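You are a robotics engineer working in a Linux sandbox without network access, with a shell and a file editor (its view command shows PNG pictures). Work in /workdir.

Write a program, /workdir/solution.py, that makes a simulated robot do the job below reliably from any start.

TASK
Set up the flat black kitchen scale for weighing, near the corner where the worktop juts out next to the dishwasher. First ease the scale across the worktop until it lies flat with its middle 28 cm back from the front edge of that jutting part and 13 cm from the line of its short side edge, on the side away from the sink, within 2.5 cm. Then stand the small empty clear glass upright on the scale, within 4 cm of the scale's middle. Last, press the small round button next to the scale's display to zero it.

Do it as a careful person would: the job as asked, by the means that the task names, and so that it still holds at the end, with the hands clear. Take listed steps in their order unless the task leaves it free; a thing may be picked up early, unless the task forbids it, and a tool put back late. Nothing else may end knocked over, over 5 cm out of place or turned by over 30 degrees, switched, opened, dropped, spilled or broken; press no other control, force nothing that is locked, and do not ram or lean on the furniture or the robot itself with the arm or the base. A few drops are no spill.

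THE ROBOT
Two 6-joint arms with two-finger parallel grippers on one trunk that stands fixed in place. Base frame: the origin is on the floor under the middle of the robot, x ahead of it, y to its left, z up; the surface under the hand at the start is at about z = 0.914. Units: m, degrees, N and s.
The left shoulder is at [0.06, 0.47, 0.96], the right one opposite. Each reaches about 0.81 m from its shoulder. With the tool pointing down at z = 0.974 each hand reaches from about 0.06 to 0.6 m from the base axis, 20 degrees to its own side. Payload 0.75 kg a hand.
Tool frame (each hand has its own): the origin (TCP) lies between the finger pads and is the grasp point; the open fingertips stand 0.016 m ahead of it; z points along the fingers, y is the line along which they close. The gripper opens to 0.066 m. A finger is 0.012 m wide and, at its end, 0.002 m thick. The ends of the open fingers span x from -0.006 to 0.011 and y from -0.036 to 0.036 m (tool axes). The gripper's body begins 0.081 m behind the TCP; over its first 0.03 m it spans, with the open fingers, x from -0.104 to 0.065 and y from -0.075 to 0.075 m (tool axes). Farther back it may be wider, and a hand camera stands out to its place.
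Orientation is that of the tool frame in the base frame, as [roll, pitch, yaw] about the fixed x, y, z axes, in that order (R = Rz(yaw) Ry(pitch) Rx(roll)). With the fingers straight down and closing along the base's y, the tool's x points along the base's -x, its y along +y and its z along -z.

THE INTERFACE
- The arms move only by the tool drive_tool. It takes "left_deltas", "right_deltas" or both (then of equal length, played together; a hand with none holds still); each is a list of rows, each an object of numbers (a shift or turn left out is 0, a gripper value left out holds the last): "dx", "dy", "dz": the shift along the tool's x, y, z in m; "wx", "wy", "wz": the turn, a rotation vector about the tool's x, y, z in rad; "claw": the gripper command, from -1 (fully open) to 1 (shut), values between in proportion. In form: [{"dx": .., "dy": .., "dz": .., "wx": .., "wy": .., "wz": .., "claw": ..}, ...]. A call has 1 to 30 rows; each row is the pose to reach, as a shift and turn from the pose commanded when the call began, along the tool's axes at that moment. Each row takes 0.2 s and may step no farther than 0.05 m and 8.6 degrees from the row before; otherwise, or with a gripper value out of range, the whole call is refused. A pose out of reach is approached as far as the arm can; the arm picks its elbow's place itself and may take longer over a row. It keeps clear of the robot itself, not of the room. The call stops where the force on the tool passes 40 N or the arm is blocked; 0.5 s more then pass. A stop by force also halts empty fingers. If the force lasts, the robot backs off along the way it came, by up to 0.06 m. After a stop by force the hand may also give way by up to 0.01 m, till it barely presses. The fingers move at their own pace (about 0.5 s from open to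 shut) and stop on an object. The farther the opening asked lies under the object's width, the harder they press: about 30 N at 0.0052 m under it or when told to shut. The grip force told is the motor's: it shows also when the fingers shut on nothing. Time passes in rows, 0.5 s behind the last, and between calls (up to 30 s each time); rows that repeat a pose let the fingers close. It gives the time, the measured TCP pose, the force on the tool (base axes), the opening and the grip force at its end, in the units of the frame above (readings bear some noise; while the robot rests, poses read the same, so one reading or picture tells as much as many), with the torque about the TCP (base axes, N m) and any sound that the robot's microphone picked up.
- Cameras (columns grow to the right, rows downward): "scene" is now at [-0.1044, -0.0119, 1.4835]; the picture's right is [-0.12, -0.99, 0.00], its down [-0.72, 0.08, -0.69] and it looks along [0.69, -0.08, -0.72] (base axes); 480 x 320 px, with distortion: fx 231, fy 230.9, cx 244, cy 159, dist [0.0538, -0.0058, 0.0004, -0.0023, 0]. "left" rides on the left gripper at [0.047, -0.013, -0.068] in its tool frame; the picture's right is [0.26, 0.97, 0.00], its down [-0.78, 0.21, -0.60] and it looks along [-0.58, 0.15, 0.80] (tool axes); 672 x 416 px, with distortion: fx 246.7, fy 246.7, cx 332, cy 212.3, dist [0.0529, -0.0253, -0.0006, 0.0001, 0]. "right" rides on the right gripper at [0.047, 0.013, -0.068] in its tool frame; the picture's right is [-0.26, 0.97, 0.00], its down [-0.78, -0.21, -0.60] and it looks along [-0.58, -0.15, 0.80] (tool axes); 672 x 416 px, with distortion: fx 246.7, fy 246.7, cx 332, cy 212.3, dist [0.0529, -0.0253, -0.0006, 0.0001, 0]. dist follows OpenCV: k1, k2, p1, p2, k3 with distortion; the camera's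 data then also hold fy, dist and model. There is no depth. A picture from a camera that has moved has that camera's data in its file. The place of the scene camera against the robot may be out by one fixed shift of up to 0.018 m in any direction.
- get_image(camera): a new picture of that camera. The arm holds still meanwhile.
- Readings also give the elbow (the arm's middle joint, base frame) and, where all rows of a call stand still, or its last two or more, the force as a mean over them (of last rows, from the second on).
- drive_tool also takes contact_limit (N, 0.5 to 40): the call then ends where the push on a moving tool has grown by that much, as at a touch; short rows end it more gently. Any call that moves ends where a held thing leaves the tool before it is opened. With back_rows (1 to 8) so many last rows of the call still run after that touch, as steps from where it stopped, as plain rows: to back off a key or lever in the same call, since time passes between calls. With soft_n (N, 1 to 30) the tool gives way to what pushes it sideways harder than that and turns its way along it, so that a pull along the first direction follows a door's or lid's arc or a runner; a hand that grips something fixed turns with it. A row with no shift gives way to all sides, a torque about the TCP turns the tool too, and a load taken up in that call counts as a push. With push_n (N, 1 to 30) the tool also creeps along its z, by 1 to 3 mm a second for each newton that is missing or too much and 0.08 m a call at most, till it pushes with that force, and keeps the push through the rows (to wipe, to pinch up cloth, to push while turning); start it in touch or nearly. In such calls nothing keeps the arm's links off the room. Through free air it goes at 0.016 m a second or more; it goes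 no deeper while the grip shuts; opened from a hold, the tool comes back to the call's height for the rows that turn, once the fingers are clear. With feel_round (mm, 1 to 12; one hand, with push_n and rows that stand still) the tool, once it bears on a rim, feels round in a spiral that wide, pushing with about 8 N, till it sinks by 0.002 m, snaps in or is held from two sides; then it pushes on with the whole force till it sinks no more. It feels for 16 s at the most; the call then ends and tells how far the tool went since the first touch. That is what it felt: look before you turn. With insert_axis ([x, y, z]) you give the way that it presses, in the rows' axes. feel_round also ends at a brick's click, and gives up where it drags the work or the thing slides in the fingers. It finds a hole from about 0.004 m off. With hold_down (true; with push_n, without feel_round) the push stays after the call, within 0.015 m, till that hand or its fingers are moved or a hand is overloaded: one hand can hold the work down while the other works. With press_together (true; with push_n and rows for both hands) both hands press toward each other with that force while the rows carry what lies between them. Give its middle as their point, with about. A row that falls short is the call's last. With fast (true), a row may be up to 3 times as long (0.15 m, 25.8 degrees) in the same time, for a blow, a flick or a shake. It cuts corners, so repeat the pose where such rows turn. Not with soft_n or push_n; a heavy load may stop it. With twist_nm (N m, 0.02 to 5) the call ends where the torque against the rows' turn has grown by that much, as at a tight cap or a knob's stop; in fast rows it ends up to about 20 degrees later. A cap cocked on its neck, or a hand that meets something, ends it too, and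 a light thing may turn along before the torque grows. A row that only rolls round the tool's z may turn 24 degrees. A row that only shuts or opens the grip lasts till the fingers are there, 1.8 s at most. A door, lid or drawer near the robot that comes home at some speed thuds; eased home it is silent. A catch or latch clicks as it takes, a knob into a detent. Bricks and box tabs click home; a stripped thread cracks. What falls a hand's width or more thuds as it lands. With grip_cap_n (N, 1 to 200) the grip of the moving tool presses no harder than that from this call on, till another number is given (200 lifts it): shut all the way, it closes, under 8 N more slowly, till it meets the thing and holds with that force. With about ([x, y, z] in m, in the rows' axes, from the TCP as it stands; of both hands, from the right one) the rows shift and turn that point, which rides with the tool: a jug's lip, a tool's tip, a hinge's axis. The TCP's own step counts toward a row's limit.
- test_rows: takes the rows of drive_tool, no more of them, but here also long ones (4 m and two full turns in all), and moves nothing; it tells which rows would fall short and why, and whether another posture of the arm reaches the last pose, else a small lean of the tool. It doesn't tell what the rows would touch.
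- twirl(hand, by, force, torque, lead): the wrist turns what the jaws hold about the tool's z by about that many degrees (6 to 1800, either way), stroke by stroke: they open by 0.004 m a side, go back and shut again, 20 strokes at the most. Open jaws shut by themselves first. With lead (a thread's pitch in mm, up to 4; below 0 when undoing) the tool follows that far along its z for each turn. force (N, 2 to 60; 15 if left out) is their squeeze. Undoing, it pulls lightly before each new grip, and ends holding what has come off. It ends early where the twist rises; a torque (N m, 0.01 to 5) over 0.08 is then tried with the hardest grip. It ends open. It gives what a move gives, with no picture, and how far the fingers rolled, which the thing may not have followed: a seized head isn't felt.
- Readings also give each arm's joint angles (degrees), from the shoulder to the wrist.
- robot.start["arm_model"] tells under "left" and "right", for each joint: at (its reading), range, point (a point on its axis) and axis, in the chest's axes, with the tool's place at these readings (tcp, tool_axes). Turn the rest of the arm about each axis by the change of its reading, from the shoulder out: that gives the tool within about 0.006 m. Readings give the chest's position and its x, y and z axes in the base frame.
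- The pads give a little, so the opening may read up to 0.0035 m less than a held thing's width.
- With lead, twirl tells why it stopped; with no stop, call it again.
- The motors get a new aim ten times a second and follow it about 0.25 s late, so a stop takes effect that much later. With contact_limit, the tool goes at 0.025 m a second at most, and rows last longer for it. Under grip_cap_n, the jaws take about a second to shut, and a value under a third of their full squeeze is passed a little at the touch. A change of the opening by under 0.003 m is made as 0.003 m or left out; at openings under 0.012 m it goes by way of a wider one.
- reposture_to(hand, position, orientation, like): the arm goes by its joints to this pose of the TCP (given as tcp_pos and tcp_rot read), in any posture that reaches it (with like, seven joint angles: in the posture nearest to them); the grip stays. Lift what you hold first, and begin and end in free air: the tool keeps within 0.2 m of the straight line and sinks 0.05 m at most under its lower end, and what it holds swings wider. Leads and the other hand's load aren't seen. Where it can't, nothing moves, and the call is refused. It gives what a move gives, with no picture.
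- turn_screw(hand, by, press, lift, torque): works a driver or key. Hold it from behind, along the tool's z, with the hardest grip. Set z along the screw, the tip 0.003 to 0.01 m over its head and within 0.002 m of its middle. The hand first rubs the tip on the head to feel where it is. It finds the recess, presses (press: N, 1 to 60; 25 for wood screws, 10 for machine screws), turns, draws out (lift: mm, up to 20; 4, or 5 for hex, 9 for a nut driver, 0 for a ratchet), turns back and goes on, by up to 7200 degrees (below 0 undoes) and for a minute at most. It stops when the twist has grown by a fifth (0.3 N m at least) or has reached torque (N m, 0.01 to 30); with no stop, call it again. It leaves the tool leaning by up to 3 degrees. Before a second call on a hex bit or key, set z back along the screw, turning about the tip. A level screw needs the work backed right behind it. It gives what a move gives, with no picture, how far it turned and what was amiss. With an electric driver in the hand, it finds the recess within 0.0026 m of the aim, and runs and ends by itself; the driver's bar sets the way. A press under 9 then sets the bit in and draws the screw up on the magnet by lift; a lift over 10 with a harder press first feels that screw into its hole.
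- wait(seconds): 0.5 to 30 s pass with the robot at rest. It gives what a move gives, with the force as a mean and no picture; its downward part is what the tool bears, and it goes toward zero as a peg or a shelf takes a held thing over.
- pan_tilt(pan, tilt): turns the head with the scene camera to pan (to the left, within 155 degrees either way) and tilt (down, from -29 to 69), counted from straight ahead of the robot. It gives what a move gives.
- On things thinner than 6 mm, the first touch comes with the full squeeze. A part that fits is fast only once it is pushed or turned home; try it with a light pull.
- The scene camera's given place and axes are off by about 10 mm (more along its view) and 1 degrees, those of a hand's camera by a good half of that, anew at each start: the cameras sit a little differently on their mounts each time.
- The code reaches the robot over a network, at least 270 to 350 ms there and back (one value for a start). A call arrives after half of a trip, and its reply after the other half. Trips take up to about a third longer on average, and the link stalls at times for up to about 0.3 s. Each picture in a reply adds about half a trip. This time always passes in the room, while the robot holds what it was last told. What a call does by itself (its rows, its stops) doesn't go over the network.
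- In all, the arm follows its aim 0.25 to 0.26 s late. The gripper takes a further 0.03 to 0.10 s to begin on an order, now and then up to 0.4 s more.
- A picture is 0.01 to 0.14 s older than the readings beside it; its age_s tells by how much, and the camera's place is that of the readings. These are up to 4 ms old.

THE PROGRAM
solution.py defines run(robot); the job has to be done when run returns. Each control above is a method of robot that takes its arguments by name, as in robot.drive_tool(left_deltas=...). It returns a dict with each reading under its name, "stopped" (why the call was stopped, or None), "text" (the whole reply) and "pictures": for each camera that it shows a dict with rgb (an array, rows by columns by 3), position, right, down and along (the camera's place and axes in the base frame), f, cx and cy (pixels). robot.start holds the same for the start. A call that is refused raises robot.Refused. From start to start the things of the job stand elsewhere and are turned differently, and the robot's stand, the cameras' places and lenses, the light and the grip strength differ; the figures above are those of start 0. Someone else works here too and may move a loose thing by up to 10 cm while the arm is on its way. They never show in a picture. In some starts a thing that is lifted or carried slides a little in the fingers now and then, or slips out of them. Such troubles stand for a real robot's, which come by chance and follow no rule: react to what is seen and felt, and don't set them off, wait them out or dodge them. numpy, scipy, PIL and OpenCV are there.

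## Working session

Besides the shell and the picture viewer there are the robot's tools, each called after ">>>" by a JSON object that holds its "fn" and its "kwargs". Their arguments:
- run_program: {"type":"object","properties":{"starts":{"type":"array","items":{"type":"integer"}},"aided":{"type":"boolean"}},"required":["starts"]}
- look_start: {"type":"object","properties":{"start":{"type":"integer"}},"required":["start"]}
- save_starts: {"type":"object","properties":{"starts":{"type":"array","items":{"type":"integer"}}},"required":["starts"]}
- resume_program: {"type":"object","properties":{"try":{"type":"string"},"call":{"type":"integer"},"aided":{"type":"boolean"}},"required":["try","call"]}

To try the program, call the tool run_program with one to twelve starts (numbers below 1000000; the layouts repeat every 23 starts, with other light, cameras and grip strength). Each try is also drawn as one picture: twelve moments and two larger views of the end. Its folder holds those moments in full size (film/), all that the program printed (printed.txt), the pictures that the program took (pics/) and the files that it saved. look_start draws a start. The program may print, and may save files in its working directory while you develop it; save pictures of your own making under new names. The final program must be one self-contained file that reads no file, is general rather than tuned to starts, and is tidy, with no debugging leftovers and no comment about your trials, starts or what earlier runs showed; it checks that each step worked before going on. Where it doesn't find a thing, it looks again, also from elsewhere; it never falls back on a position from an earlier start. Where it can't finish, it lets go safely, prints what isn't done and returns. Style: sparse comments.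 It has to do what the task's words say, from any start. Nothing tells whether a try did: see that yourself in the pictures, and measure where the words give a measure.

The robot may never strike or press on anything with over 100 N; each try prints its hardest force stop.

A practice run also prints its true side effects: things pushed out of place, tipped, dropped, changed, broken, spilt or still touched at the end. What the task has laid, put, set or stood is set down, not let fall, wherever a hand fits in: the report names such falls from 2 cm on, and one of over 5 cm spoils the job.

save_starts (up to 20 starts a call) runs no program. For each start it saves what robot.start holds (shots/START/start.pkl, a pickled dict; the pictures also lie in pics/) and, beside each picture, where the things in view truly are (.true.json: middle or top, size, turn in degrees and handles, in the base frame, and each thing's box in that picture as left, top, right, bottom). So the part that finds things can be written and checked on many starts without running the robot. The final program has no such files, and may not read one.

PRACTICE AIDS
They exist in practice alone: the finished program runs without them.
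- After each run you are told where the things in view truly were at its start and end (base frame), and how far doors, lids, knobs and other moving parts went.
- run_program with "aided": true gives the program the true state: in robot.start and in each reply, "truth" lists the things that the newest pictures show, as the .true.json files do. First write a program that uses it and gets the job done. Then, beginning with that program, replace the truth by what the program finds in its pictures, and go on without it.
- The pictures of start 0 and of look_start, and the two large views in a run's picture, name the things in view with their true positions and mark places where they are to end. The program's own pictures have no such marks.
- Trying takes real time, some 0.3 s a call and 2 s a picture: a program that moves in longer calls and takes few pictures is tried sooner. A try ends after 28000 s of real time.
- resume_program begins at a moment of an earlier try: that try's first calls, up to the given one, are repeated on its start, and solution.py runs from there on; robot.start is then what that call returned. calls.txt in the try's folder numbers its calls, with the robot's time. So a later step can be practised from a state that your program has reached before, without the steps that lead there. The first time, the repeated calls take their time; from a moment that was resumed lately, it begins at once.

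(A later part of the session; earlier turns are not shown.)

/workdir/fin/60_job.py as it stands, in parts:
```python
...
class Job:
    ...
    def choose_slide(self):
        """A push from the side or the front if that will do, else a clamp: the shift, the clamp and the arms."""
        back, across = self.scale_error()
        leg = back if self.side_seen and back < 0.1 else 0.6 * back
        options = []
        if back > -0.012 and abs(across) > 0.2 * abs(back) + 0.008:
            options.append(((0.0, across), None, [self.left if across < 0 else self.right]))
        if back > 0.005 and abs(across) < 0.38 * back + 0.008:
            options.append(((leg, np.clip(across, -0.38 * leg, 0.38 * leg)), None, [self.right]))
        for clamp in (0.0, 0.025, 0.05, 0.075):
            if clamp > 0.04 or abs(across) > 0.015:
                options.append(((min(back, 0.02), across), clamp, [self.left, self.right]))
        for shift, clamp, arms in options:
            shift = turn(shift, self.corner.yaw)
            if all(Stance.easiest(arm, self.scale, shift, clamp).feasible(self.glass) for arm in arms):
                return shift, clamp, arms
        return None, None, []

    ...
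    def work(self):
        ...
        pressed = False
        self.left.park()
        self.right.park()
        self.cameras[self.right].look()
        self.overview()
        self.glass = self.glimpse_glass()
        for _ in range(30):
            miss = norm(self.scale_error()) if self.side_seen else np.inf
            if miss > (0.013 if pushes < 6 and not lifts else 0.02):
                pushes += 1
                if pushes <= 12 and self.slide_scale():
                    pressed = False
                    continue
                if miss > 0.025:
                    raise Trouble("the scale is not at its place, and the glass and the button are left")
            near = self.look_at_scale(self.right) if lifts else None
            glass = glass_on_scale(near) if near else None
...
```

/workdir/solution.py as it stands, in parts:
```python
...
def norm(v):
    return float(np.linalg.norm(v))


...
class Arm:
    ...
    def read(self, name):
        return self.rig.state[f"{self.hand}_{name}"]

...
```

```bash
cd /workdir && cat fin/10_head.py fin/20_arm.py fin/30_view.py
```

```text
"""Slide the kitchen scale to its place, stand the glass on it and zero it."""
import copy

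import cv2
import numpy as np
from scipy import ndimage
from scipy.optimize import least_squares
from scipy.spatial.transform import Rotation

WORKTOP, SLAB = 0.914, 0.038
GOAL_BACK, GOAL_SIDE = 0.28, 0.13

# Scale axes: x from the display to the far end, y to the left.
SCALE_HALF = np.array([0.11, 0.085])
SCALE_TOP, PLATE = WORKTOP + 0.018, 0.0064
DISPLAY, DISPLAY_HALF = np.array([-0.0865, 0.0]), np.array([0.0121, 0.0304])
BUTTON = np.array([-0.086, -0.055])

GLASS_HEIGHT, GLASS_FOOT, GLASS_RIM = 0.075, 0.0245, 0.030
GRASP_HEIGHT = 0.047

SHOULDER = {"left": np.array([0.06, 0.47, 0.96]), "right": np.array([0.06, -0.47, 0.96])}
UPPER_ARM, FOREARM, HAND_LENGTH, ELBOW_BEND = 0.3059, 0.3, 0.1997, 11.31
FINGERTIP = 0.016
UP = np.array([0.0, 0.0, 1.0])


class Trouble(Exception):
    """A step that cannot be finished."""


def norm(v):
    return float(np.linalg.norm(v))


def heading(degrees):
    return np.array([np.cos(np.radians(degrees)), np.sin(np.radians(degrees))])


def bearing(v):
    return float(np.degrees(np.arctan2(v[1], v[0])))


def turn(points, degrees):
    c, s = heading(degrees)
    return np.asarray(points) @ np.array([[c, s], [-s, c]])


def at_height(xy, z):
    xy = np.asarray(xy, float)
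    return np.concatenate([xy, np.broadcast_to(z, xy.shape[:-1])[..., None]], -1)


# ---------------------------------------------------------------- arms

def tool_axes(azimuth, tilt=0.0):
    """Fingers tilted from straight down toward the azimuth, their closing line level."""
    return Rotation.from_euler("ZY", [azimuth, -tilt], degrees=True).as_matrix() @ np.diag([-1.0, 1.0, -1.0])


def wrap(degrees):
    return (np.asarray(degrees) + 180.0) % 360.0 - 180.0


def forward(q):
    """Tool pose from the shoulder, for joint angles counted about right-handed axes."""
    upper = Rotation.from_euler("ZY", [q[0], q[1] + ELBOW_BEND], degrees=True)
    fore = Rotation.from_euler("ZY", [q[0], q[1] + q[2]], degrees=True)
    tool = fore * Rotation.from_euler("ZYZ", q[3:], degrees=True)
    return upper.apply(UPPER_ARM * UP) + fore.apply(FOREARM * UP) + tool.apply(HAND_LENGTH * UP), tool.as_matrix()


def inverse(position, axes, near):
    wrist = position - HAND_LENGTH * axes[:, 2]
    span = min(norm(wrist), UPPER_ARM + FOREARM - 3e-4)
    lean = np.arctan2(norm(wrist[:2]), wrist[2])
    upper = np.degrees(lean - np.arccos((UPPER_ARM**2 + span**2 - FOREARM**2) / (2 * UPPER_ARM * span)))
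    fore = np.degrees(lean + np.arccos((FOREARM**2 + span**2 - UPPER_ARM**2) / (2 * FOREARM * span)))
    m = Rotation.from_euler("ZY", [bearing(wrist), fore], degrees=True).as_matrix().T @ axes
    roll, pitch, spin = bearing(m[:2, 2]), np.degrees(np.arccos(np.clip(m[2, 2], -1, 1))), bearing([-m[2, 0], m[2, 1]])
    if abs(wrap(roll - near[3])) > 90:
        roll, pitch, spin = wrap(roll + 180), -pitch, wrap(spin + 180)
    return np.array([bearing(wrist), upper - ELBOW_BEND, fore - upper + ELBOW_BEND, roll, pitch, spin])


class Arm:
    """Moves one arm along straight lines, leading each joint by its sag and friction."""

    SAG = np.array([0.0, 1.35, 0.3, 0.0, 0.15, 0.0])
    FRICTION = np.array([0.15, 0.9, 0.45, 0.15, 0.45, 0.15])
    EASY_SPAN, FULL_SPAN, STRETCHED = 0.56, 0.603, 55.0

    def __init__(self, rig, hand):
        self.rig, self.hand, self.shoulder = rig, hand, SHOULDER[hand]
        self.side = 1.0 if hand == "left" else -1.0
        self.signs = np.array([-self.side, 1, 1, -self.side, 1, -self.side])
        self.berth = at_height(self.shoulder[:2] + 0.24 * heading(-7 * self.side), 1.17)
        self.aim = self.goal = (self.position, self.axes)
        self.way = np.zeros(6)
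        self.leads = np.array([-self.SAG - self.FRICTION, -self.SAG + self.FRICTION])

    def read(self, name):
        return self.rig.state[f"{self.hand}_{name}"]

    @property
    def position(self):
        return np.array(self.read("tcp_pos"), float)

    @property
    def axes(self):
        return Rotation.from_euler("xyz", self.read("tcp_rot"), degrees=True).as_matrix()

    @property
    def opening(self):
        return self.read("gripper_width")

    @property
    def joints(self):
        return np.delete(np.array(self.read("joint angles"), float), 2) * self.signs

    def solve(self, position, axes, near=None):
        return inverse(position - self.shoulder, axes, self.joints if near is None else near)

    def azimuth(self, point):
        return bearing(point[:2] - self.shoulder[:2])

    def stretch(self, position, axes):
        return norm(position - HAND_LENGTH * axes[:, 2] - self.shoulder)

    def within_reach(self, position, axes, span=EASY_SPAN):
        """The position, drawn level toward the shoulder as far as the arm's length asks."""
        wrist = position - HAND_LENGTH * axes[:, 2] - self.shoulder
        excess = norm(wrist[:2]) - np.sqrt(span**2 - wrist[2] ** 2)
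        return position - at_height(max(excess, 0.0) * heading(bearing(wrist)), 0.0)

    def jump(self, position, axes):
        """Goes by the joints, which also makes the commanded pose known exactly."""
        q = self.solve(position, axes, np.zeros(6))
        self.way = np.sign(q - self.joints)
        self.rig.call("reposture_to", hand=self.hand, position=position.tolist(),
                      orientation=Rotation.from_matrix(axes).as_euler("xyz", degrees=True).tolist(),
                      like=np.insert(q * self.signs, 2, 0.0).tolist())
        self.aim = self.goal = (position, axes)
        if self.rig.state["stopped"]:
            self.aim = self.goal = (self.position, self.axes)

    def line(self, position, axes, step):
        start, start_axes = self.position, self.axes
        twist = Rotation.from_matrix(start_axes.T @ axes).as_rotvec()
        count = int(max(1, np.ceil(norm(position - start) / step), np.ceil(np.degrees(norm(twist)) / 5)))
        return [(start + (position - start) * k, start_axes @ Rotation.from_rotvec(twist * k).as_matrix())
                for k in np.arange(count + 1) / count]

    def stairs(self, path):
        """Near full stretch the shoulder and the elbow take turns, as their joint friction would read as a blow."""
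        stepped, last = path[:1], self.solve(*path[0])
        for position, axes in path[1:]:
            q = self.solve(position, axes, last)
            if min(q[2], last[2]) < self.STRETCHED and (q[1] - last[1]) * (q[2] - last[2]) < 0:
                treads = np.linspace(last, q, 2 + int(abs(q[2] - last[2]) / 3.5))
                for before, after in zip(treads, treads[1:]):
                    riser = after.copy()
                    riser[1:3] = np.minimum(before, after)[1:3] - 0.3
                    for tcp, tool in map(forward, (riser, riser, after, after)):
                        stepped.append((self.shoulder + tcp + HAND_LENGTH * (axes - tool)[:, 2], axes))
            else:
                stepped.append((position, axes))
            last = q
        return stepped

    def plan(self, path):
        """Commanded poses, each with the way that the joints last moved."""
        q = self.solve(*path[0])
        way, last, aims = self.way, self.solve(*self.aim), []
        for position, axes in path[1:]:
            wanted = self.solve(position, axes, q)
            way = np.clip(way + (wanted - q) / 0.08, -1, 1)
            q = wanted
            led = q + (self.leads[0] * (1 - way) + self.leads[1] * (1 + way)) / 2
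            led[2] = max(led[2], ELBOW_BEND + 3.5)
            parts = 1 + int(max(np.abs(led - last) / [4, 4, 7, 7, 6, 7]))
            while True:
                poses = [forward(last + (led - last) * k / parts) for k in range(parts + 1)]
                if all(norm(a[0] - b[0]) < 0.045 and np.trace(a[1].T @ b[1]) > 1 + 2 * np.cos(np.radians(8))
                       for a, b in zip(poses, poses[1:])):
                    break
                parts += 1
            aims += [(p + self.shoulder, r, way) for p, r in poses[1:]]
            last = led
        return aims

    def rows(self, aims):
        start, axes = self.aim
        return [dict(zip(("dx", "dy", "dz", "wx", "wy", "wz"),
                         map(float, (*axes.T @ (p - start), *Rotation.from_matrix(axes.T @ r).as_rotvec()))))
                for p, r, _ in aims]

    def learn(self):
        """Takes each joint's present lag as its lead for the way that it last moved."""
        lag = self.solve(*self.aim) - self.solve(self.position, self.axes)
        for row, way in enumerate((-1, 1)):
            usual = -self.SAG + way * self.FRICTION
            moved = self.way * way > 0.9
            self.leads[row, moved] = np.clip(lag, usual - 1.2, usual + 1.2)[moved]

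    def move(self, position, axes=None, step=0.025, within=np.inf, level=False):
        """Returns False when the arm was stopped; `level` keeps strictly to the line."""
        axes = self.goal[1] if axes is None else axes
        for _ in range(4):
            path = self.line(position, axes, step)
            if not self.rig.follow({self: path if level else self.stairs(path)}):
                return False
            self.learn()
            if norm(self.position - position) < within:
                break
        return True

    def sink(self, depth, start=None):
        """Swings down, or up, by the shoulder alone: from where the tool is, or from the pose `start`."""
        position, axes = start or (self.position, self.axes)
        first = self.solve(position, axes)
        swing = np.degrees(depth / norm(position - self.shoulder)) * np.eye(6)[1]
        poses = map(forward, np.linspace(first, first + swing, 2 + int(abs(depth) / 0.008)))
        return self.rig.follow({self: [(self.shoulder + tcp, tool) for tcp, tool in poses]})

    def feel_down(self, lowest, patience=3):
        """Sinks to the height `lowest`; True if the tool stalls before, for `patience` steps."""
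        heights = [self.position[2]]
        while heights[-1] > lowest:
            steps = patience if heights[0] - heights[-1] > 0.004 else 6
            if len(heights) > 40 or (len(heights) > steps and np.ptp(heights[-1 - steps:]) < 0.0006 * steps):
                return True
            if not self.sink(0.003, self.goal):
                return True
            heights.append(self.position[2])
        return False

    def grip(self, claw):
        self.rig.call("drive_tool", **{f"{self.hand}_deltas": [{"claw": float(claw)}] * 4})

    def park(self):
        self.jump(self.berth, tool_axes(self.azimuth(self.berth)))

    def withdraw(self):
        """Up, in toward the shoulder and round to the side."""
        if norm(self.position - self.berth) < 0.04:
            return
        if self.position[2] < 1.06:
            self.move(self.within_reach(at_height(self.position[:2], 1.08), self.axes), self.axes)
        azimuth = self.azimuth(self.position)
        if norm(self.position[:2] - self.shoulder[:2]) > 0.4:
            nearer = at_height(self.shoulder[:2] + 0.36 * heading(azimuth), 1.14)
            self.move(nearer, tool_axes(azimuth + 10 * self.side), step=0.035)
        self.park()


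class Rig:
    def __init__(self, robot):
        self.robot, self.state = robot, dict(robot.start)
        self.left, self.right = Arm(self, "left"), Arm(self, "right")

    def call(self, name, **arguments):
        reply = getattr(self.robot, name)(**arguments)
        self.state.update(reply)
        return reply

    def follow(self, paths):
        """Drives each arm along its path, all at once; False when they were stopped on the way."""
        plans = {arm: arm.plan(path) for arm, path in paths.items()}
        count = max(map(len, plans.values()))
        for first in range(0, count, 30):
            parts = {arm: (aims + aims[-1:] * count)[first:min(first + 30, count)] for arm, aims in plans.items()}
            reply = self.call("drive_tool", **{f"{arm.hand}_deltas": arm.rows(part) for arm, part in parts.items()})
            for arm, part in parts.items():
                arm.aim, arm.way, arm.goal = part[-1][:2], part[-1][2], paths[arm][-1]
            astray = any(norm(arm.position - arm.aim[0]) > 0.07 for arm in paths)
            if reply["stopped"] or "commanded pose" in reply["text"] or astray:
                for arm in paths:
                    arm.aim = arm.goal = (arm.position, arm.axes)
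                    arm.way = np.zeros(6)
                return False
        return True

    def picture(self, camera):
        return self.call("get_image", camera=camera)["pictures"][camera]


# ---------------------------------------------------------------- cameras

class View:
    """A picture and the place of its camera."""

    def __init__(self, picture):
        self.rgb = np.asarray(picture["rgb"], np.float32)
        self.position = np.array(picture["position"], float)
        axes = np.array([picture[k] for k in ("right", "down", "along")], float).T
        self.axes = Rotation.from_matrix(axes).as_matrix()
        self.focal = np.array([picture["f"], picture.get("fy", picture["f"])], float)
        self.centre = np.array([picture["cx"], picture["cy"]], float)
        self.dist = np.array(picture.get("dist", np.zeros(5)), float)
        self.hidden = np.zeros(self.rgb.shape[:2], np.float32)

    def moved(self, shift, twist=(0, 0, 0)):
        view = copy.copy(self)
        view.position = self.position + shift
        view.axes = Rotation.from_rotvec(twist).as_matrix() @ self.axes
        return view

    def distort(self, x, y):
        k1, k2, p1, p2, k3 = self.dist
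        r2 = np.minimum(x * x + y * y, 3.0)
        gain = 1 + r2 * (k1 + r2 * (k2 + r2 * k3))
        return np.stack([x * gain + 2 * p1 * x * y + p2 * (r2 + 2 * x * x),
                         y * gain + 2 * p2 * x * y + p1 * (r2 + 2 * y * y)], -1)

    def project(self, points):
        local = (points - self.position) @ self.axes
        depth = np.maximum(local[..., 2], 1e-4)
        x, y = (np.clip(local[..., k] / depth, -4, 4) for k in (0, 1))
        return self.distort(x, y) * self.focal + self.centre

    def onto(self, pixels, z):
        """Where the pixels' rays meet the level z."""
        seen = (np.asarray(pixels, float) - self.centre) / self.focal
        flat = seen
        for _ in range(6):
            flat = flat + seen - self.distort(flat[..., 0], flat[..., 1])
        rays = at_height(flat, 1.0) @ self.axes.T
        return self.position[:2] + rays[..., :2] * ((z - self.position[2]) / rays[..., 2])[..., None]

    def sample(self, image, points):
        """The image at these points in space; nan where they are out of sight."""
        pixels = self.project(points)
        where = [pixels[..., 1], pixels[..., 0]]
        values = ndimage.map_coordinates(image, where, order=1, cval=np.nan)
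        return np.where(ndimage.map_coordinates(self.hidden, where, order=0, cval=1) > 0, np.nan, values)

    def light(self, blur=0.6):
        return cv2.GaussianBlur(self.rgb.mean(2), (0, 0), blur)


def grid(*axes):
    return np.stack(np.meshgrid(*axes, indexing="ij"), -1)


def span(half, step):
    count = int(round(half / step))
    return np.arange(-count, count + 1) * step


def climb(score, start, halves, steps, rounds=2):
    """Best point of a grid, then of ever finer grids round it."""
    best, halves, steps = np.array(start, float), np.array(halves, float), np.array(steps, float)
    for _ in range(rounds + 1):
        points = best + grid(*map(span, halves, steps)).reshape(-1, len(best))
        scores = np.concatenate([score(points[k:k + 4000]) for k in range(0, len(points), 4000)])
        best, top = points[np.argmax(scores)], float(scores.max())
        halves, steps = np.minimum(halves, 1.2 * steps), 0.4 * steps
    return best, top


def finger_outline():
    """Points on the open fingers' outline and its outward normals, in tool axes."""
    points, normals = [], []
    for side in (-1, 1):
        upper, lower = np.array([-0.001, side * 0.033, FINGERTIP]), np.array([0.011, side * 0.033, FINGERTIP])
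        corners = np.array([upper + [-0.008, side * 0.0018, -0.028], upper,
                            lower, lower + [0.002, side * 0.0145, -0.018]])
        for a, b, count in zip(corners, corners[1:], (12, 6, 12)):
            normal = np.cross(b - a, a - [0.047, 0.0, -0.068])
            normal *= np.sign(normal @ ((a + b) / 2 - corners.mean(0))) / norm(normal)
            points.append(a + (b - a) * (np.arange(count)[:, None] + 0.5) / count)
            normals.append(np.tile(normal, (count, 1)))
    return np.vstack(points), np.vstack(normals)


class HandCamera:
    """A hand's camera, placed on its mount by where it sees the open fingers."""

    def __init__(self, arm):
        self.arm, self.shift, self.fit = arm, np.zeros(3), 0.0
        self.lean, self.lean_share = np.zeros(3), 0.0

    def calibrate(self, view):
        points, normals = finger_outline()
        light = np.log(view.light(1.0) + 15)
        position, axes = self.arm.position, self.arm.axes

        def contrast(shifts, gap):
            outside, inside = (view.sample(light, position + (points + k * normals - shifts[:, None]) @ axes.T)
                               for k in (gap, -gap))
            return np.nan_to_num(np.clip(outside - inside, -0.3, 0.9)).mean(1)

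        shift, _ = climb(lambda s: contrast(s, 0.002), np.zeros(3), [0.018] * 3, [0.002] * 3, 0)
        shift, fit = climb(lambda s: contrast(s, 0.0007), shift, [0.0028] * 3, [0.0007] * 3, 1)
        if fit > self.fit:
            self.shift, self.fit = shift, fit

    def look(self):
        arm = self.arm
        view = View(arm.rig.picture(arm.hand))
        half = arm.opening / 2
        if half > 0.0322 and self.fit < 0.75:
            self.calibrate(view)
        view = view.moved(arm.axes @ self.shift)
        for side in (-1, 1):
            hull = np.array([[x, side * (half + y), z] for z, xs, ys in (
                (FINGERTIP + 0.001, (-0.003, 0.013), (-0.002, 0.004)),
                (-0.012, (-0.012, 0.017), (-0.002, 0.027)),
                (-0.045, (-0.03, 0.02), (-0.002, 0.045))) for x in xs for y in ys])
            pixels = view.project(arm.position + hull @ arm.axes.T)
            cv2.fillConvexPoly(view.hidden, cv2.convexHull(np.int32(pixels)), 1.0)
        return view
```

```bash
cd /workdir && cat fin/40_scale.py fin/50_glass.py; cat dev/x8.py; cat dev/hooks.py; cat dev/l.sh
```

```text
# ---------------------------------------------------------------- seeing the scale and the worktop

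class Frame:
    """A place and a turn on the worktop."""

    def __init__(self, xy, yaw):
        self.xy, self.yaw = np.array(xy, float), float(yaw)

    def out(self, local):
        return self.xy + turn(local, self.yaw)

    def local(self, xy):
        return turn(np.asarray(xy) - self.xy, -self.yaw)


class Edge:
    """A straight level edge, given by its frame's axis across it; `rise` says which side is bright."""

    def __init__(self, axis, offset, stretch, z, rise, pieces=6):
        self.axis, self.offset, self.stretch, self.z, self.rise, self.pieces = axis, offset, stretch, z, rise, pieces

    def spots(self, along, across):
        pair = np.broadcast_arrays(self.offset + across, along)
        return np.stack(pair[::-1] if self.axis else pair, -1)

    def trace(self, view, light, frame, window):
        """Pixels of the sharpest step near the edge, one for each piece that shows one."""
        margin = 10
        across = span(window + 0.0005 * margin, 0.0005)
        along = np.linspace(*self.stretch, self.pieces * 8).reshape(self.pieces, 8)
        values = view.sample(light, at_height(frame.out(self.spots(along[..., None], across)), self.z)).mean(1)
        found = []
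        for piece, row in zip(along.mean(1), values):
            if np.isnan(row).any():
                continue
            step = self.rise * (np.roll(row, -2) - np.roll(row, 2))[margin:-margin]
            peak = int(np.argmax(step))
            flanks = row[peak:peak + margin - 2].mean(), row[peak + margin + 3:peak + 2 * margin + 1].mean()
            dark, bright = flanks[::self.rise]
            if 0 < peak < len(step) - 1 and bright > 1.15 * dark + 3:
                near = slice(max(peak - 5, 0), peak + 6)
                weight = np.maximum(step[near] - 0.6 * step[peak], 0) + 1e-9
                found.append(self.spots(piece, np.average(across[margin:-margin][near], weights=weight)))
        return view.project(at_height(frame.out(np.reshape(found, (-1, 2))), self.z))

    def misfit(self, view, frame, pixels):
        """In pixels; bright things spill a little over dark ones."""
        spots = frame.local(view.onto(pixels, self.z))
        nudged = at_height(frame.out(spots + 0.001 * np.eye(2)[self.axis]), self.z)
        per_metre = np.linalg.norm(view.project(nudged) - pixels, axis=1) / 0.001
        return (spots[:, self.axis] - self.offset) * per_metre + 0.3 * self.rise


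def display_edges(_view, _scale):
    return [Edge(axis, DISPLAY[axis] + side * DISPLAY_HALF[axis],
                 DISPLAY[1 - axis] + np.array([-1, 1]) * (DISPLAY_HALF[1 - axis] - 0.004),
                 SCALE_TOP, -side, 2 if axis else 4)
            for axis in (0, 1) for side in (-1, 1)]


def scale_edges(view, scale):
    eye, edges = scale.local(view.position[:2]), display_edges(view, scale)
    for axis in (0, 1):
        for side in (-1, 1):
            wall_in_view = side * eye[axis] > SCALE_HALF[axis]
            stretch = np.array([-1, 1]) * (SCALE_HALF[1 - axis] - 0.02)
            edges.append(Edge(axis, side * SCALE_HALF[axis], stretch, SCALE_TOP - PLATE * wall_in_view, side, 8))
    return edges


def spot_scale(view, around, reach, yaws, least=0.25):
    """The best match for the outline of a black slab with a lit display."""
    step, band = 0.004, 0.014
    light = view.light()
    spots = grid(span(SCALE_HALF[0] + band, step), span(SCALE_HALF[1] + band, step))
    beyond_slab, beyond_display = (np.abs(spots) - SCALE_HALF).max(-1), (np.abs(spots - DISPLAY) - DISPLAY_HALF).max(-1)
    outside, inside = beyond_slab > 0.001, (beyond_slab < -0.001) & (beyond_slab > -band) & (beyond_display > 0)
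    lit, bezel = beyond_display < 0, (beyond_display > 0.004) & (beyond_display < 0.011)
    slab, display = (np.float32(bright / bright.sum() - dark / dark.sum())
                     for bright, dark in ((outside, inside), (lit, bezel)))
    field = grid(span(reach + SCALE_HALF[0] + band, step), span(reach + SCALE_HALF[1] + band, step))
    level = np.nanpercentile(view.sample(light, at_height(around + field, SCALE_TOP)), 75)
    best = (least, None)
    for yaw in yaws:
        frame = Frame(around, yaw)
        flat = view.sample(light, at_height(frame.out(field), SCALE_TOP)) / level
        flat = np.float32(np.nan_to_num((np.clip(flat, 0.3, 0.8) - 0.3) / 0.5, nan=0.4))
        match = cv2.matchTemplate(flat, slab, cv2.TM_CCORR)
        match += 0.4 * ndimage.maximum_filter(cv2.matchTemplate(flat, display, cv2.TM_CCORR), 3)
        row, column = np.unravel_index(np.argmax(match), match.shape)
        if match[row, column] > best[0]:
            best = (float(match[row, column]), Frame(frame.out(field[row, column] - spots[0, 0]), yaw))
    return best[1]


def corrected(view, correction):
    """The view from a camera that stands higher (m) and leans about x and y (degrees)."""
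    return view.moved(correction[0] * UP, np.radians([correction[1], correction[2], 0.0]))


def fit_edges(view, correction, frames, edges_of, doubt, windows):
    """Fits the camera's correction and the frames to the edges in the picture.

    Gives these and, for each frame, the share of its edges' pieces that fit.
    """
    light = view.light()
    x = np.concatenate([correction] + [[*f.xy, f.yaw] for f in frames])
    first = np.concatenate([np.zeros(3), x[3:]])
    slack = np.concatenate([doubt] + [[0.05, 0.05, 10.0]] * len(frames))

    def unpack(x):
        return corrected(view, x), [Frame(part[:2], part[2]) for part in x[3:].reshape(-1, 3)]

    def misfits(x):
        seen, placed = unpack(x)
        return [edge.misfit(seen, placed[k], pixels) for k, edge, pixels in traced]

    def residuals(x):
        scaled = np.concatenate(misfits(x)) / 0.5
        return np.concatenate([np.sign(scaled) * np.sqrt(np.log1p(scaled**2)), (x - first) / slack])

    for window in windows:
        seen, placed = unpack(x)
        traced = [(k, edge, edge.trace(seen, light, frame, window))
                  for k, frame in enumerate(placed) for edge in edges_of[k](seen, frame)]
        x = least_squares(residuals, x, x_scale=slack, max_nfev=30).x
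    shares = [sum(np.sum(np.abs(m) < 1.5) for (j, _, _), m in zip(traced, misfits(x)) if j == k)
              / sum(edge.pieces for j, edge, _ in traced if j == k) for k in range(len(frames))]
    return x[:3], unpack(x)[1], shares


def fit_scale(view, around, reach, yaws, guesses, edges, doubt, windows):
    """Fits the scale from each guess of the camera's correction; gives the best correction, scale and share."""
    fits = []
    for guess in guesses:
        rough = spot_scale(corrected(view, guess), around, reach, yaws)
        if rough is not None:
            correction, (scale,), (share,) = fit_edges(view, guess, [rough], [edges], doubt, windows)
            fits.append((correction, scale, share))
            if share > 0.8 and norm(correction / doubt) < 2:
                break
    return max(fits, key=lambda fit: fit[2] - 0.02 * norm(fit[0] / doubt) ** 2, default=(None, None, 0.0))


def spot_front_edge(view, light, scale):
    """The top of the jutting part's front edge, as a frame on it, from the stretch beyond the scale."""
    across, along = np.arange(-0.46, -0.02, 0.002), np.arange(-0.42, -0.14, 0.004)
    best = (0.0, None)
    for yaw in span(16, 1):
        frame = Frame(scale.xy, yaw)
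        values = view.sample(light, at_height(frame.out(grid(across, along)), WORKTOP))
        values = np.ma.masked_invalid(values).mean(1).filled(np.nan)
        top, face, behind, below = (np.interp(across + d, across, values) for d in (0.004, -0.004, 0.03, -0.04))
        score = np.nan_to_num(top - face) * (top > 0.7 * behind) * (behind > 0.7 * top) * (below < 0.6 * top)
        if score.max() > best[0]:
            best = (score.max(), Frame(frame.out([across[np.argmax(score)], 0.0]), yaw))
    return best[1]


def spot_side_edge(view, light, front, scale):
    """The jutting part's corner, and whether the scale leaves the side edge in view."""
    across = np.arange(-0.1, 0.4, 0.002)
    spots = front.out(grid(np.arange(0.02, 0.105, 0.004), across))
    values = view.sample(light, at_height(spots, WORKTOP))
    covered = np.zeros(values.shape, bool)
    for z in (WORKTOP, SCALE_TOP):
        local = scale.local(view.onto(view.project(at_height(spots, WORKTOP)), z))
        covered |= (np.abs(local) < SCALE_HALF + 0.004).all(-1)
    bare = front.out(grid(np.arange(0.02, 0.1, 0.004), np.arange(-0.3, -0.14, 0.004)))
    level = np.nanmedian(view.sample(light, at_height(bare, WORKTOP)))
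    steps = ndimage.uniform_filter1d(np.nan_to_num(values), 4, axis=1)
    inner, outer = np.roll(steps, 3, axis=1), np.roll(steps, -3, axis=1)
    beyond = np.roll(ndimage.uniform_filter1d(np.nan_to_num(values), 20, axis=1), -13, axis=1)
    free = ndimage.maximum_filter1d(covered, 11, axis=1) == 0
    likely = free & (inner > 0.5 * level) & (beyond < 0.5 * inner)
    votes = (np.clip((inner - outer) / level, 0, 1) * likely)[:, 10:-25].sum(0)
    if votes.max() > 2.5:
        return Frame(front.out([0.0, across[10 + np.argmax(votes)]]), front.yaw), True
    return Frame(front.out([0.0, front.local(scale.xy)[1] + SCALE_HALF[1] + 0.005]), front.yaw), False


def survey(view):
    """From the scene camera: the corrected view, the scale, the corner and whether its side edge was seen."""
    doubt = [0.015, 1.2, 1.2]
    correction, scale, share = fit_scale(view, np.array([0.45, -0.1]), 0.3, np.arange(-180, 180, 6),
                                         [(lift, 0, 0) for lift in (0, -0.025, 0.025, -0.045)],
                                         scale_edges, doubt, (0.012, 0.007, 0.005))
    if share < 0.45:
        return None
    seen, light = corrected(view, correction), view.light()
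    front = spot_front_edge(seen, light, scale)
    if front is None:
        return None
    corner, side_seen = spot_side_edge(seen, light, front, scale)

    def worktop_edges(_view, frame):
        clear = min(frame.local(scale.xy)[1] - 0.13, -0.03) if frame.local(scale.xy)[0] < 0.17 else -0.03
        edges = [Edge(0, 0.0, (-0.5, clear), WORKTOP, 1, 14), Edge(0, 0.0, (-0.5, clear), WORKTOP - SLAB, 1, 14)]
        if side_seen:
            edges.append(Edge(1, 0.0, (0.02, 0.105), WORKTOP, -1, 6))
        return edges

    correction, (scale, corner), shares = fit_edges(view, correction, [scale, corner], [scale_edges, worktop_edges],
                                                    doubt, (0.008, 0.005))
    return (corrected(view, correction), scale, corner, side_seen) if shares[0] > 0.45 and shares[1] > 0.6 else None


class CloseUp:
    """The scale as a hand's camera shows it, in the terms of that arm's readings.

    `lean` turns the tool's read axes into its true ones, and `lift` is how far it truly stands above its reading.
    With the lean known from an earlier look, the display alone is enough.
    """

    def __init__(self, camera, expected, lean=None):
        self.camera, arm, view = camera, camera.arm, camera.look()
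        if lean is None:
            start, doubt = view.moved(0, camera.lean), 1.5 if camera.lean_share > 0.66 else 4.0
            guesses = [(0, 0, 0)] + [(0, *3.0 * heading(way)) for way in range(0, 360, 90)]
            fit = fit_scale(start, expected.xy, 0.14, expected.yaw + span(21, 3), guesses,
                            scale_edges, [0.007, doubt, doubt], (0.014, 0.008, 0.004, 0.003))
            if fit[2] > camera.lean_share:
                camera.lean, camera.lean_share = camera.lean + np.radians([*fit[0][1:], 0.0]), fit[2]
        else:
            start = view.moved(0, Rotation.from_matrix(lean).as_rotvec())
            guesses = [(lift, 0, 0) for lift in (0, 0.01, -0.01)]
            fit = fit_scale(start, expected.xy, 0.04, expected.yaw + span(9, 3), guesses,
                            display_edges, [0.01, 0.5, 0.5], (0.007, 0.004, 0.002))
        correction, self.seen, self.share = fit
        self.found = self.share > 0.4
        if not self.found:
            return
        self.view = corrected(start, correction)
        lean = self.view.axes @ view.axes.T
        tcp = self.view.position + lean @ (arm.position - view.position)
        slew = float(np.clip(wrap(expected.yaw - self.seen.yaw), -9, 9))
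        self.lean = Rotation.from_euler("z", slew, degrees=True).as_matrix() @ lean
        self.lift = float(tcp[2] - arm.position[2])
        self.scale = Frame(arm.position[:2] + turn(self.seen.xy - tcp[:2], slew), self.seen.yaw + slew)

    def still_there(self):
        """Looks again from where the hand is now."""
        view = self.camera.look()
        mount = view.position - self.camera.arm.position
        view = view.moved(self.lean @ mount - mount + self.lift * UP, Rotation.from_matrix(self.lean).as_rotvec())
        rough = spot_scale(view, self.scale.xy, 0.11, self.scale.yaw + span(12, 4), 0.0)
        return rough is not None and norm(rough.xy - self.scale.xy) < 0.022

    def shows_zero(self):
        """A reading of one digit, as "0 g", takes up about half of the display."""
        step = 0.0004
        spots = DISPLAY + grid(span(DISPLAY_HALF[0] - 0.003, step), span(DISPLAY_HALF[1] - 0.003, step))
        light = self.view.sample(self.view.light(0.4), at_height(self.seen.out(spots), SCALE_TOP))
        ground = ndimage.grey_closing(light, 25, mode="nearest")
        inked = np.flatnonzero((light < 0.7 * ground).sum(0) > 6)
        return len(inked) > 0 and 0.015 < step * np.ptp(inked) < 0.037


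# ---------------------------------------------------------------- seeing the glass

def glass_radius(height):
    return GLASS_FOOT + (GLASS_RIM - GLASS_FOOT) * height / GLASS_HEIGHT


class GlassMatcher:
    """Scores places for the glass by the green tint that ends at its outline.

    A place is the point of the glass's axis at grasp height and, if given, its lean sideways and away.
    """

    def __init__(self, view, blur):
        self.view = view
        red, green, blue = np.moveaxis(np.log(cv2.GaussianBlur(view.rgb, (0, 0), blur) + 14), -1, 0)
        self.tint, self.blue, self.light = 1.7 * green - red - 0.7 * blue, blue - green, green

    def frames(self, places):
        middle = places[:, None, :3]
        up = np.broadcast_to(UP, middle.shape)
        side = np.cross(up, middle - self.view.position)
        side /= np.linalg.norm(side, axis=-1, keepdims=True)
        if places.shape[1] > 3:
            up = up + places[:, 3, None, None] * side + places[:, 4, None, None] * np.cross(side, up)
            side = np.cross(up, middle - self.view.position)
            side /= np.linalg.norm(side, axis=-1, keepdims=True)
        return middle, side, np.cross(side, up), up

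    def outline(self, places):
        """Points of the outline, its outward normals and each point's weight."""
        middle, side, away, up = self.frames(places)
        heights = np.tile(np.linspace(0.012, 0.07, 10), 2)[:, None]
        sides = np.repeat([-1.0, 1.0], 10)[:, None]
        distance = np.linalg.norm((middle - self.view.position)[..., :2], axis=-1, keepdims=True)
        radii = glass_radius(heights) / np.sqrt(1 - np.minimum(glass_radius(heights) / distance, 0.6) ** 2)
        points = [middle + up * (heights - GRASP_HEIGHT) + side * sides * radii]
        normals, weights = [side * sides], [np.ones(20)]
        for height, face, weight in ((0.008, -1, 1.0), (GLASS_HEIGHT, -1, 0.4), (GLASS_HEIGHT, 1, 0.6)):
            across, deep = heading(90 + np.linspace(-55, 55, 7))[..., None]
            arc = middle + up * (height - GRASP_HEIGHT) + glass_radius(height) * (side * across + away * deep * face)
            normal = np.cross(side * deep - away * across * face, arc - self.view.position)
            normal /= np.linalg.norm(normal, axis=-1, keepdims=True)
            normal *= np.sign(normal[..., 2:] * (height - GRASP_HEIGHT))
            points.append(arc)
            normals.append(normal)
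            weights.append(np.full(7, weight))
        return np.concatenate(points, 1), np.concatenate(normals, 1), np.concatenate(weights)

    def edges(self, places, gap):
        points, normals, weights = self.outline(places)
        step = self.view.sample(self.tint, points - gap * normals) - self.view.sample(self.tint, points + gap * normals)
        return np.nan_to_num(np.maximum(np.tanh(step / 0.1), -0.3), nan=0.2) @ weights / weights.sum()

    def body(self, places, ground):
        """From 0 to 1: how much of the lower half is tinted worktop, and neither dark nor blue."""
        middle, side, _, up = self.frames(places)
        across, heights = grid([-0.014, 0.0, 0.014], [0.012, 0.024, 0.036]).reshape(-1, 2).T[..., None]
        points = middle + side * across + up * (heights - GRASP_HEIGHT)
        tint, blue, light = (self.view.sample(image, points) - level
                             for image, level in zip((self.tint, self.blue, self.light), ground))
        return (np.nan_to_num(np.clip(tint / 0.06, 0, 1)) * (blue < 0.14) * (light > -0.65)).mean(1)

    def search(self, around, reach):
        """The best place on the worktop within reach of a spot, and its score."""
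        patch = at_height(around + grid(span(0.12, 0.008), span(0.12, 0.008)), WORKTOP)
        light = self.view.sample(self.light, patch)
        if np.isnan(light).mean() > 0.9:
            return None, 0.0
        patch = patch[light > np.nanpercentile(light, 75) - 0.5]
        ground = [np.nanmedian(self.view.sample(image, patch)) for image in (self.tint, self.blue, self.light)]
        return climb(lambda places: self.edges(places, 0.005) * self.body(places, ground) ** 2,
                     at_height(around, WORKTOP + GRASP_HEIGHT), [reach, reach, 0.01], [0.005, 0.005, 0.01], 1)

    def search_scale(self, scale):
        """The best place on the scale's top, in the scale's axes, and its score."""
        return climb(lambda spots: self.edges(at_height(scale.out(spots), SCALE_TOP + GRASP_HEIGHT), 0.004),
                     [0, 0], SCALE_HALF, [0.004, 0.004], 1)

    def refine(self, place, lean, doubt):
        """The place and lean near a known one; doubt is the reach sideways, away and up."""
        _, side, away, _ = (v[0, 0] for v in self.frames(place[None]))
        basis = np.array([side, away, UP])

        def score(offsets, gap):
            places = np.concatenate([place + offsets[:, :3] @ basis, offsets[:, 3:]], 1)
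            stray = np.concatenate([offsets[:, :3] / doubt, (offsets[:, 3:] - lean) / 0.08], 1)
            return self.edges(places, gap) - 0.02 * (stray**2).sum(1)

        offset, _ = climb(lambda o: score(o, 0.004), [0, 0, 0, *lean], [*doubt, 0, 0], [0.002, 0.005, 0.003, 1, 1], 0)
        offset, fit = climb(lambda o: score(o, 0.0025), offset, [0.003, 0.008, 0.004, 0.07, 0.05],
                            [0.0015, 0.004, 0.002, 0.035, 0.05], 2)
        return place + offset[:3] @ basis, offset[3:], fit


def _one(a):
    F=np.array(a.read('contact_force')); r=heading(a.joints[0]); t=a.side*turn(r,90)
    return f"{np.round(a.position*1000).astype(int)} e{np.round((a.position-a.goal[0])*1000).astype(int)} r{F[:2]@r:.0f} t{F[:2]@t:.0f} z{F[2]:.0f}"
_fo=Rig.follow; _N=[0]
def _fo2(self,paths):
    r=_fo(self,paths)
    if len(paths)==2:
        _N[0]+=1
        if _N[0]%2 or not r:
            t=[t for t in self.robot.get_image(camera='scene').get('truth') or [] if t['name']=='kitchen scale']
            debug(_N[0],_one(self.left),'|',_one(self.right),t and (np.round(np.array(t[0]['centre'])*1000).astype(int),round(t[0]['yaw']+90)))
    return r
Rig.follow=_fo2
_tk=Stance.take
def _tk2(self,*a):
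    r=_tk(self,*a); debug('take',int(r),self.tilt,_one(self.arm),self.arm.joints.round()); return r
Stance.take=_tk2
_ov=Job.overview
def _ov2(self):
    _ov(self); debug('scale error',self.scale_error(),self.scale.yaw)
    if _N[0]: raise Trouble('stop')
Job.overview=_ov2
def _stop(self): raise Trouble('stop')
Job.fetch_glass=_stop
import pickle as _pk
_LOG=[]; _TRUTH={}; _TAG=['']
_call=Rig.call
def _logged(self,name,**a):
    r=_call(self,name,**a)
    for t in r.get('truth') or []: _TRUTH[t['name']]=t
    if name=='get_image':
        c=a['camera']
        _LOG.append(dict(tag=_TAG[0],cam=c,pic=r['pictures'][c],truth=dict(_TRUTH),read={k:v for k,v in self.state.items() if k not in('pictures','truth','arm_model')}))
        _pk.dump(_LOG[-1],open(f'log{len(_LOG)-1:03d}.pkl','wb'))
        if _tr()!=_SEEN[0]: _SEEN[0]=_tr(); debug('   TRUTH',c,_tr())
    else:
        x=[l for l in r['text'].split('\n') if not l.startswith(('left_','right_','chest','head','clock','left joints','right joints','stops so far'))]
        if x: debug('   !',r.get('clock'),name,' | '.join(x)[:260])
    return r
Rig.call=_logged
def brief(a,tag=''):
    print(f"{tag:7s} t{a.rig.state['clock']:6.1f}",a.position,'e',np.round((a.position-a.goal[0])*1000).astype(int),'q',a.joints.round().astype(int),'F',np.round(a.read('contact_force')).astype(int),'w',a.read('gripper_width'))
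def snap(rig,cam,tag):
    _TAG[0]=tag; return rig.picture(cam)
np.set_printoptions(precision=4,suppress=True,linewidth=170)
_F=open('dbg.txt','w')
def debug(*a):
    print(f'[{len(_LOG)-1}]',*[round(x,3) if isinstance(x,float) else x for x in a],file=_F,flush=True)
def debug_arm(a,tag):
    debug(f"{tag:6s} t{a.rig.state['clock']:6.1f}",a.position,'e',np.round((a.position-a.goal[0])*1000).astype(int),'q',a.joints.round().astype(int),'F',np.round(a.read('contact_force')).astype(int),'w',a.read('gripper_width'))
def _tr():
    return ' '.join(f"{k.split()[-1]}{np.round(_TRUTH[k]['centre'],3)}y{_TRUTH[k]['yaw']:.0f}t{_TRUTH[k]['tilt']}" for k in ('kitchen scale','juice glass') if k in _TRUTH)
_SEEN=['']
def debug_look(rig,cam): rig.picture(cam)
_LAG=open('lag.txt','w'); _learn=Arm.learn
def _l2(self):
    print(self.side,*self.joints.round(1),*(self.solve(*self.aim)-self.solve(self.position,self.axes)).round(2),*self.way.round(1),*((self.position-self.goal[0])*1000).round(1),*np.round(self.read('contact_force')),self.opening,file=_LAG,flush=True); _learn(self)
Arm.learn=_l2
cd /workdir; for d in $(ls -d runs/* | tail -${1:-1}); do echo $d; cut -c1-170 $d/dbg.txt | sed 's/ glass\[.*//; s/^\[[0-9]*\] *//; s/array//; s/  */ /g'; done
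```

```bash
cd /workdir; cat dev/t24.py
```

```text
import sys,json,glob
sys.path.insert(0,'/workdir')
from solution import *
np.set_printoptions(precision=3,suppress=True,linewidth=170)
def pv(p):
    d=json.load(open(p[:-3]+'json')); d['rgb']=cv2.imread(p)[:,:,::-1]; return View(d)
for d in sys.argv[1:]:
  print(d)
  for p in sorted(glob.glob(d+'/pics/*.png'))[3:]:
    if 'scene' not in p: print(p[-13:-4],end=' '); continue
    r=survey(pv(p))
    if not r: print('\n',p[-13:-4],'none'); continue
    scene,scale,corner,ss=r
    g,s=GlassMatcher(scene,.7).search(corner.out([.36,.15]),.17)
    print('\n',p[-13:-4],'err',np.array([.28,-.13])-corner.local(scale.xy),scale.xy,round(scale.yaw,1),round(corner.yaw,1),ss,'glass',g,round(s,2))
```

```bash
cd /workdir && cp -r fin fin_v2 && python3 - <<'E'
p='fin/60_job.py'
s=open(p).read()
s=s.replace("leg = back if self.side_seen and back < 0.1 else 0.6 * back","leg = back - 0.004 if self.side_seen and back < 0.1 else 0.6 * back")
s=s.replace("            if clamp > 0.04 or abs(across) > 0.015:\n","            if norm([back, across]) > 0.018 and (clamp > 0.04 or abs(across) > 0.015):\n")
s=s.replace("not lifts else 0.02):","not lifts else 0.022):")
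open(p,'w').write(s)
E
diff fin_v2/60_job.py fin/60_job.py; cat fin/*.py dev/hooks.py dev/x8.py > solution.py; ls runs | tail -30
```

```text
176c176
<         leg = back if self.side_seen and back < 0.1 else 0.6 * back
---
>         leg = back - 0.004 if self.side_seen and back < 0.1 else 0.6 * back
183c183
<             if clamp > 0.04 or abs(across) > 0.015:
---
>             if norm([back, across]) > 0.018 and (clamp > 0.04 or abs(across) > 0.015):
332c332
<             if miss > (0.013 if pushes < 6 and not lifts else 0.02):
---
>             if miss > (0.013 if pushes < 6 and not lifts else 0.022):
037_start113
037_start114
037_start120
038_start100
039_start104
040_start28
041_start107
042_start109
043_start100
044_start200
044_start201
044_start202
044_start203
044_start204
044_start205
044_start206
044_start207
044_start208
044_start209
044_start210
044_start211
045_start201
046_start201
047_start201
048_start201
049_start201
050_start201
051_start201
052_start201
053_start63
```

>>> {"fn": "resume_program", "kwargs": {"try": "028_start51", "call": 89, "aided": true}}

```text
start 51: the program ran to its end; ended at 261 s after 73 calls; force stops 0; side effects: none; picture: runs/054_start51/film.png
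truly, at the start (base frame, m): kitchen scale middle [0.459, -0.079, 0.923], turned -90.0 degrees; near end of the bench top [0.755, -0.045, 0.914], turned -90.0 degrees; juice glass middle [0.633, 0.206, 0.952], turned -122.0 degrees; kitchen scale tare button middle [0.373, -0.134, 0.933], slid to -0.0 (shut 0.0, open 0.002); dishwasher start button middle [0.477, 0.182, 0.808], slid to -0.0 (shut 0.0, open 0.003); dishwasher quick button middle [0.477, 0.24, 0.808], slid to -0.0 (shut 0.0, open 0.003); dishwasher power button middle [0.477, 0.298, 0.808], slid to -0.0 (shut 0.0, open 0.003)
truly, at the end (base frame, m): kitchen scale middle [0.605, -0.124, 0.923], turned -88.0 degrees; near end of the bench top [0.755, -0.045, 0.914], turned -90.0 degrees; juice glass middle [0.633, 0.206, 0.952], turned -122.0 degrees; kitchen scale tare button middle [0.52, -0.181, 0.933], slid to -0.0 (shut 0.0, open 0.002); salad spinner bowl middle [0.688, 0.442, 0.984], turned -90.0 degrees; dishwasher power button middle [0.477, 0.298, 0.808], slid to -0.0 (shut 0.0, open 0.003); salad spinner basket middle [0.688, 0.442, 0.977], turned -90.0 degrees; striped tea towel middle [0.578, 0.698, 0.929], its own corners [[0.607, 0.805, 0.843], [0.414, 0.665, 0.861], [0.611, 0.6, 0.921], [0.476, 0.711, 0.941]], 25% lying open; dishwasher quick button middle [0.477, 0.24, 0.808], slid to -0.0 (shut 0.0, open 0.003); used cereal bowl middle [0.66, -0.6, 0.948], turned -90.0 degrees
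truly, parts that move: kitchen scale tare button slides from 0 (shut) to 2 (open) mm: -0 at the start, -0 to -0 on the way, -0 at the end; dishwasher start button slides from 0 (shut) to 3 (open) mm: -0 at the start, -0 to -0 on the way, -0 at the end; dishwasher quick button slides from 0 (shut) to 3 (open) mm: -0 at the start, -0 to -0 on the way, -0 at the end; dishwasher power button slides from 0 (shut) to 3 (open) mm: -0 at the start, -0 to -0 on the way, -0 at the end; cutlery drawer slides from 0 (shut) to 590 (open) mm: 0 at the start, 0 to 0 on the way, 0 at the end; spray trigger turns from 0 (shut) to 22 (open) degrees: -0 at the start, -0 to -0 on the way, -0 at the end; utensil drawer slides from 0 (shut) to 590 (open) mm: 0 at the start, 0 to 0 on the way, 0 at the end
Not done: stop
```

```bash
cd /workdir && sh dev/l.sh
```

```text
runs/054_start51
TRUTH right scale[ 0.623 -0.09 0.923]y-89t0
scale error [-0.0194 -0.0316] 1.298
take 1 45 [573 20 937] e[1 0 3] r11 t2 z10 [-39. 44. 58. -14. 36. 14.]
take 1 24 [ 572 -200 930] e[0 0 3] r-4 t1 z12 [ 26. 35. 66. 7. 61. -31.]
1 [572 10 937] e[0 4 3] r-32 t1 z3 | [ 576 -193 930] e[ 4 -7 3] r-28 t4 z3 (([623, -90, 923]), 1)
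3 [570 4 937] e[4 5 3] r-24 t2 z-1 | [ 574 -187 930] e[ 6 -8 3] r-5 t4 z8 (([623, -90, 923]), 1)
5 [569 2 937] e[ 9 10 3] r-12 t5 z4 | [ 574 -187 930] e[ 10 -15 3] r-22 t8 z3 (([623, -91, 923]), 1)
7 [569 0 937] e[16 17 3] r-32 t8 z2 | [ 572 -188 930] e[ 13 -14 3] r24 t7 z4 (([623, -93, 923]), 0)
9 [566 -5 937] e[20 22 3] r-33 t10 z1 | [ 564 -193 930] e[10 -9 3] r22 t5 z5 (([ 618, -100, 923]), -1)
11 [560 -14 937] e[20 23 3] r-33 t10 z0 | [ 559 -202 930] e[ 8 -8 3] r22 t5 z4 (([ 612, -109, 923]), -1)
13 [554 -24 937] e[21 23 3] r-35 t10 z1 | [ 557 -212 930] e[ 9 -8 3] r21 t4 z4 (([ 608, -118, 923]), 0)
15 [549 -30 937] e[ 0 -4 0] r30 t-1 z2 | [ 557 -224 932] e[1 1 2] r-17 t-1 z-3 (([ 605, -124, 923]), 2)
TRUTH scene scale[ 0.605 -0.124 0.923]y-88t0
scale error [-0.0031 0.0028] 2.354
```

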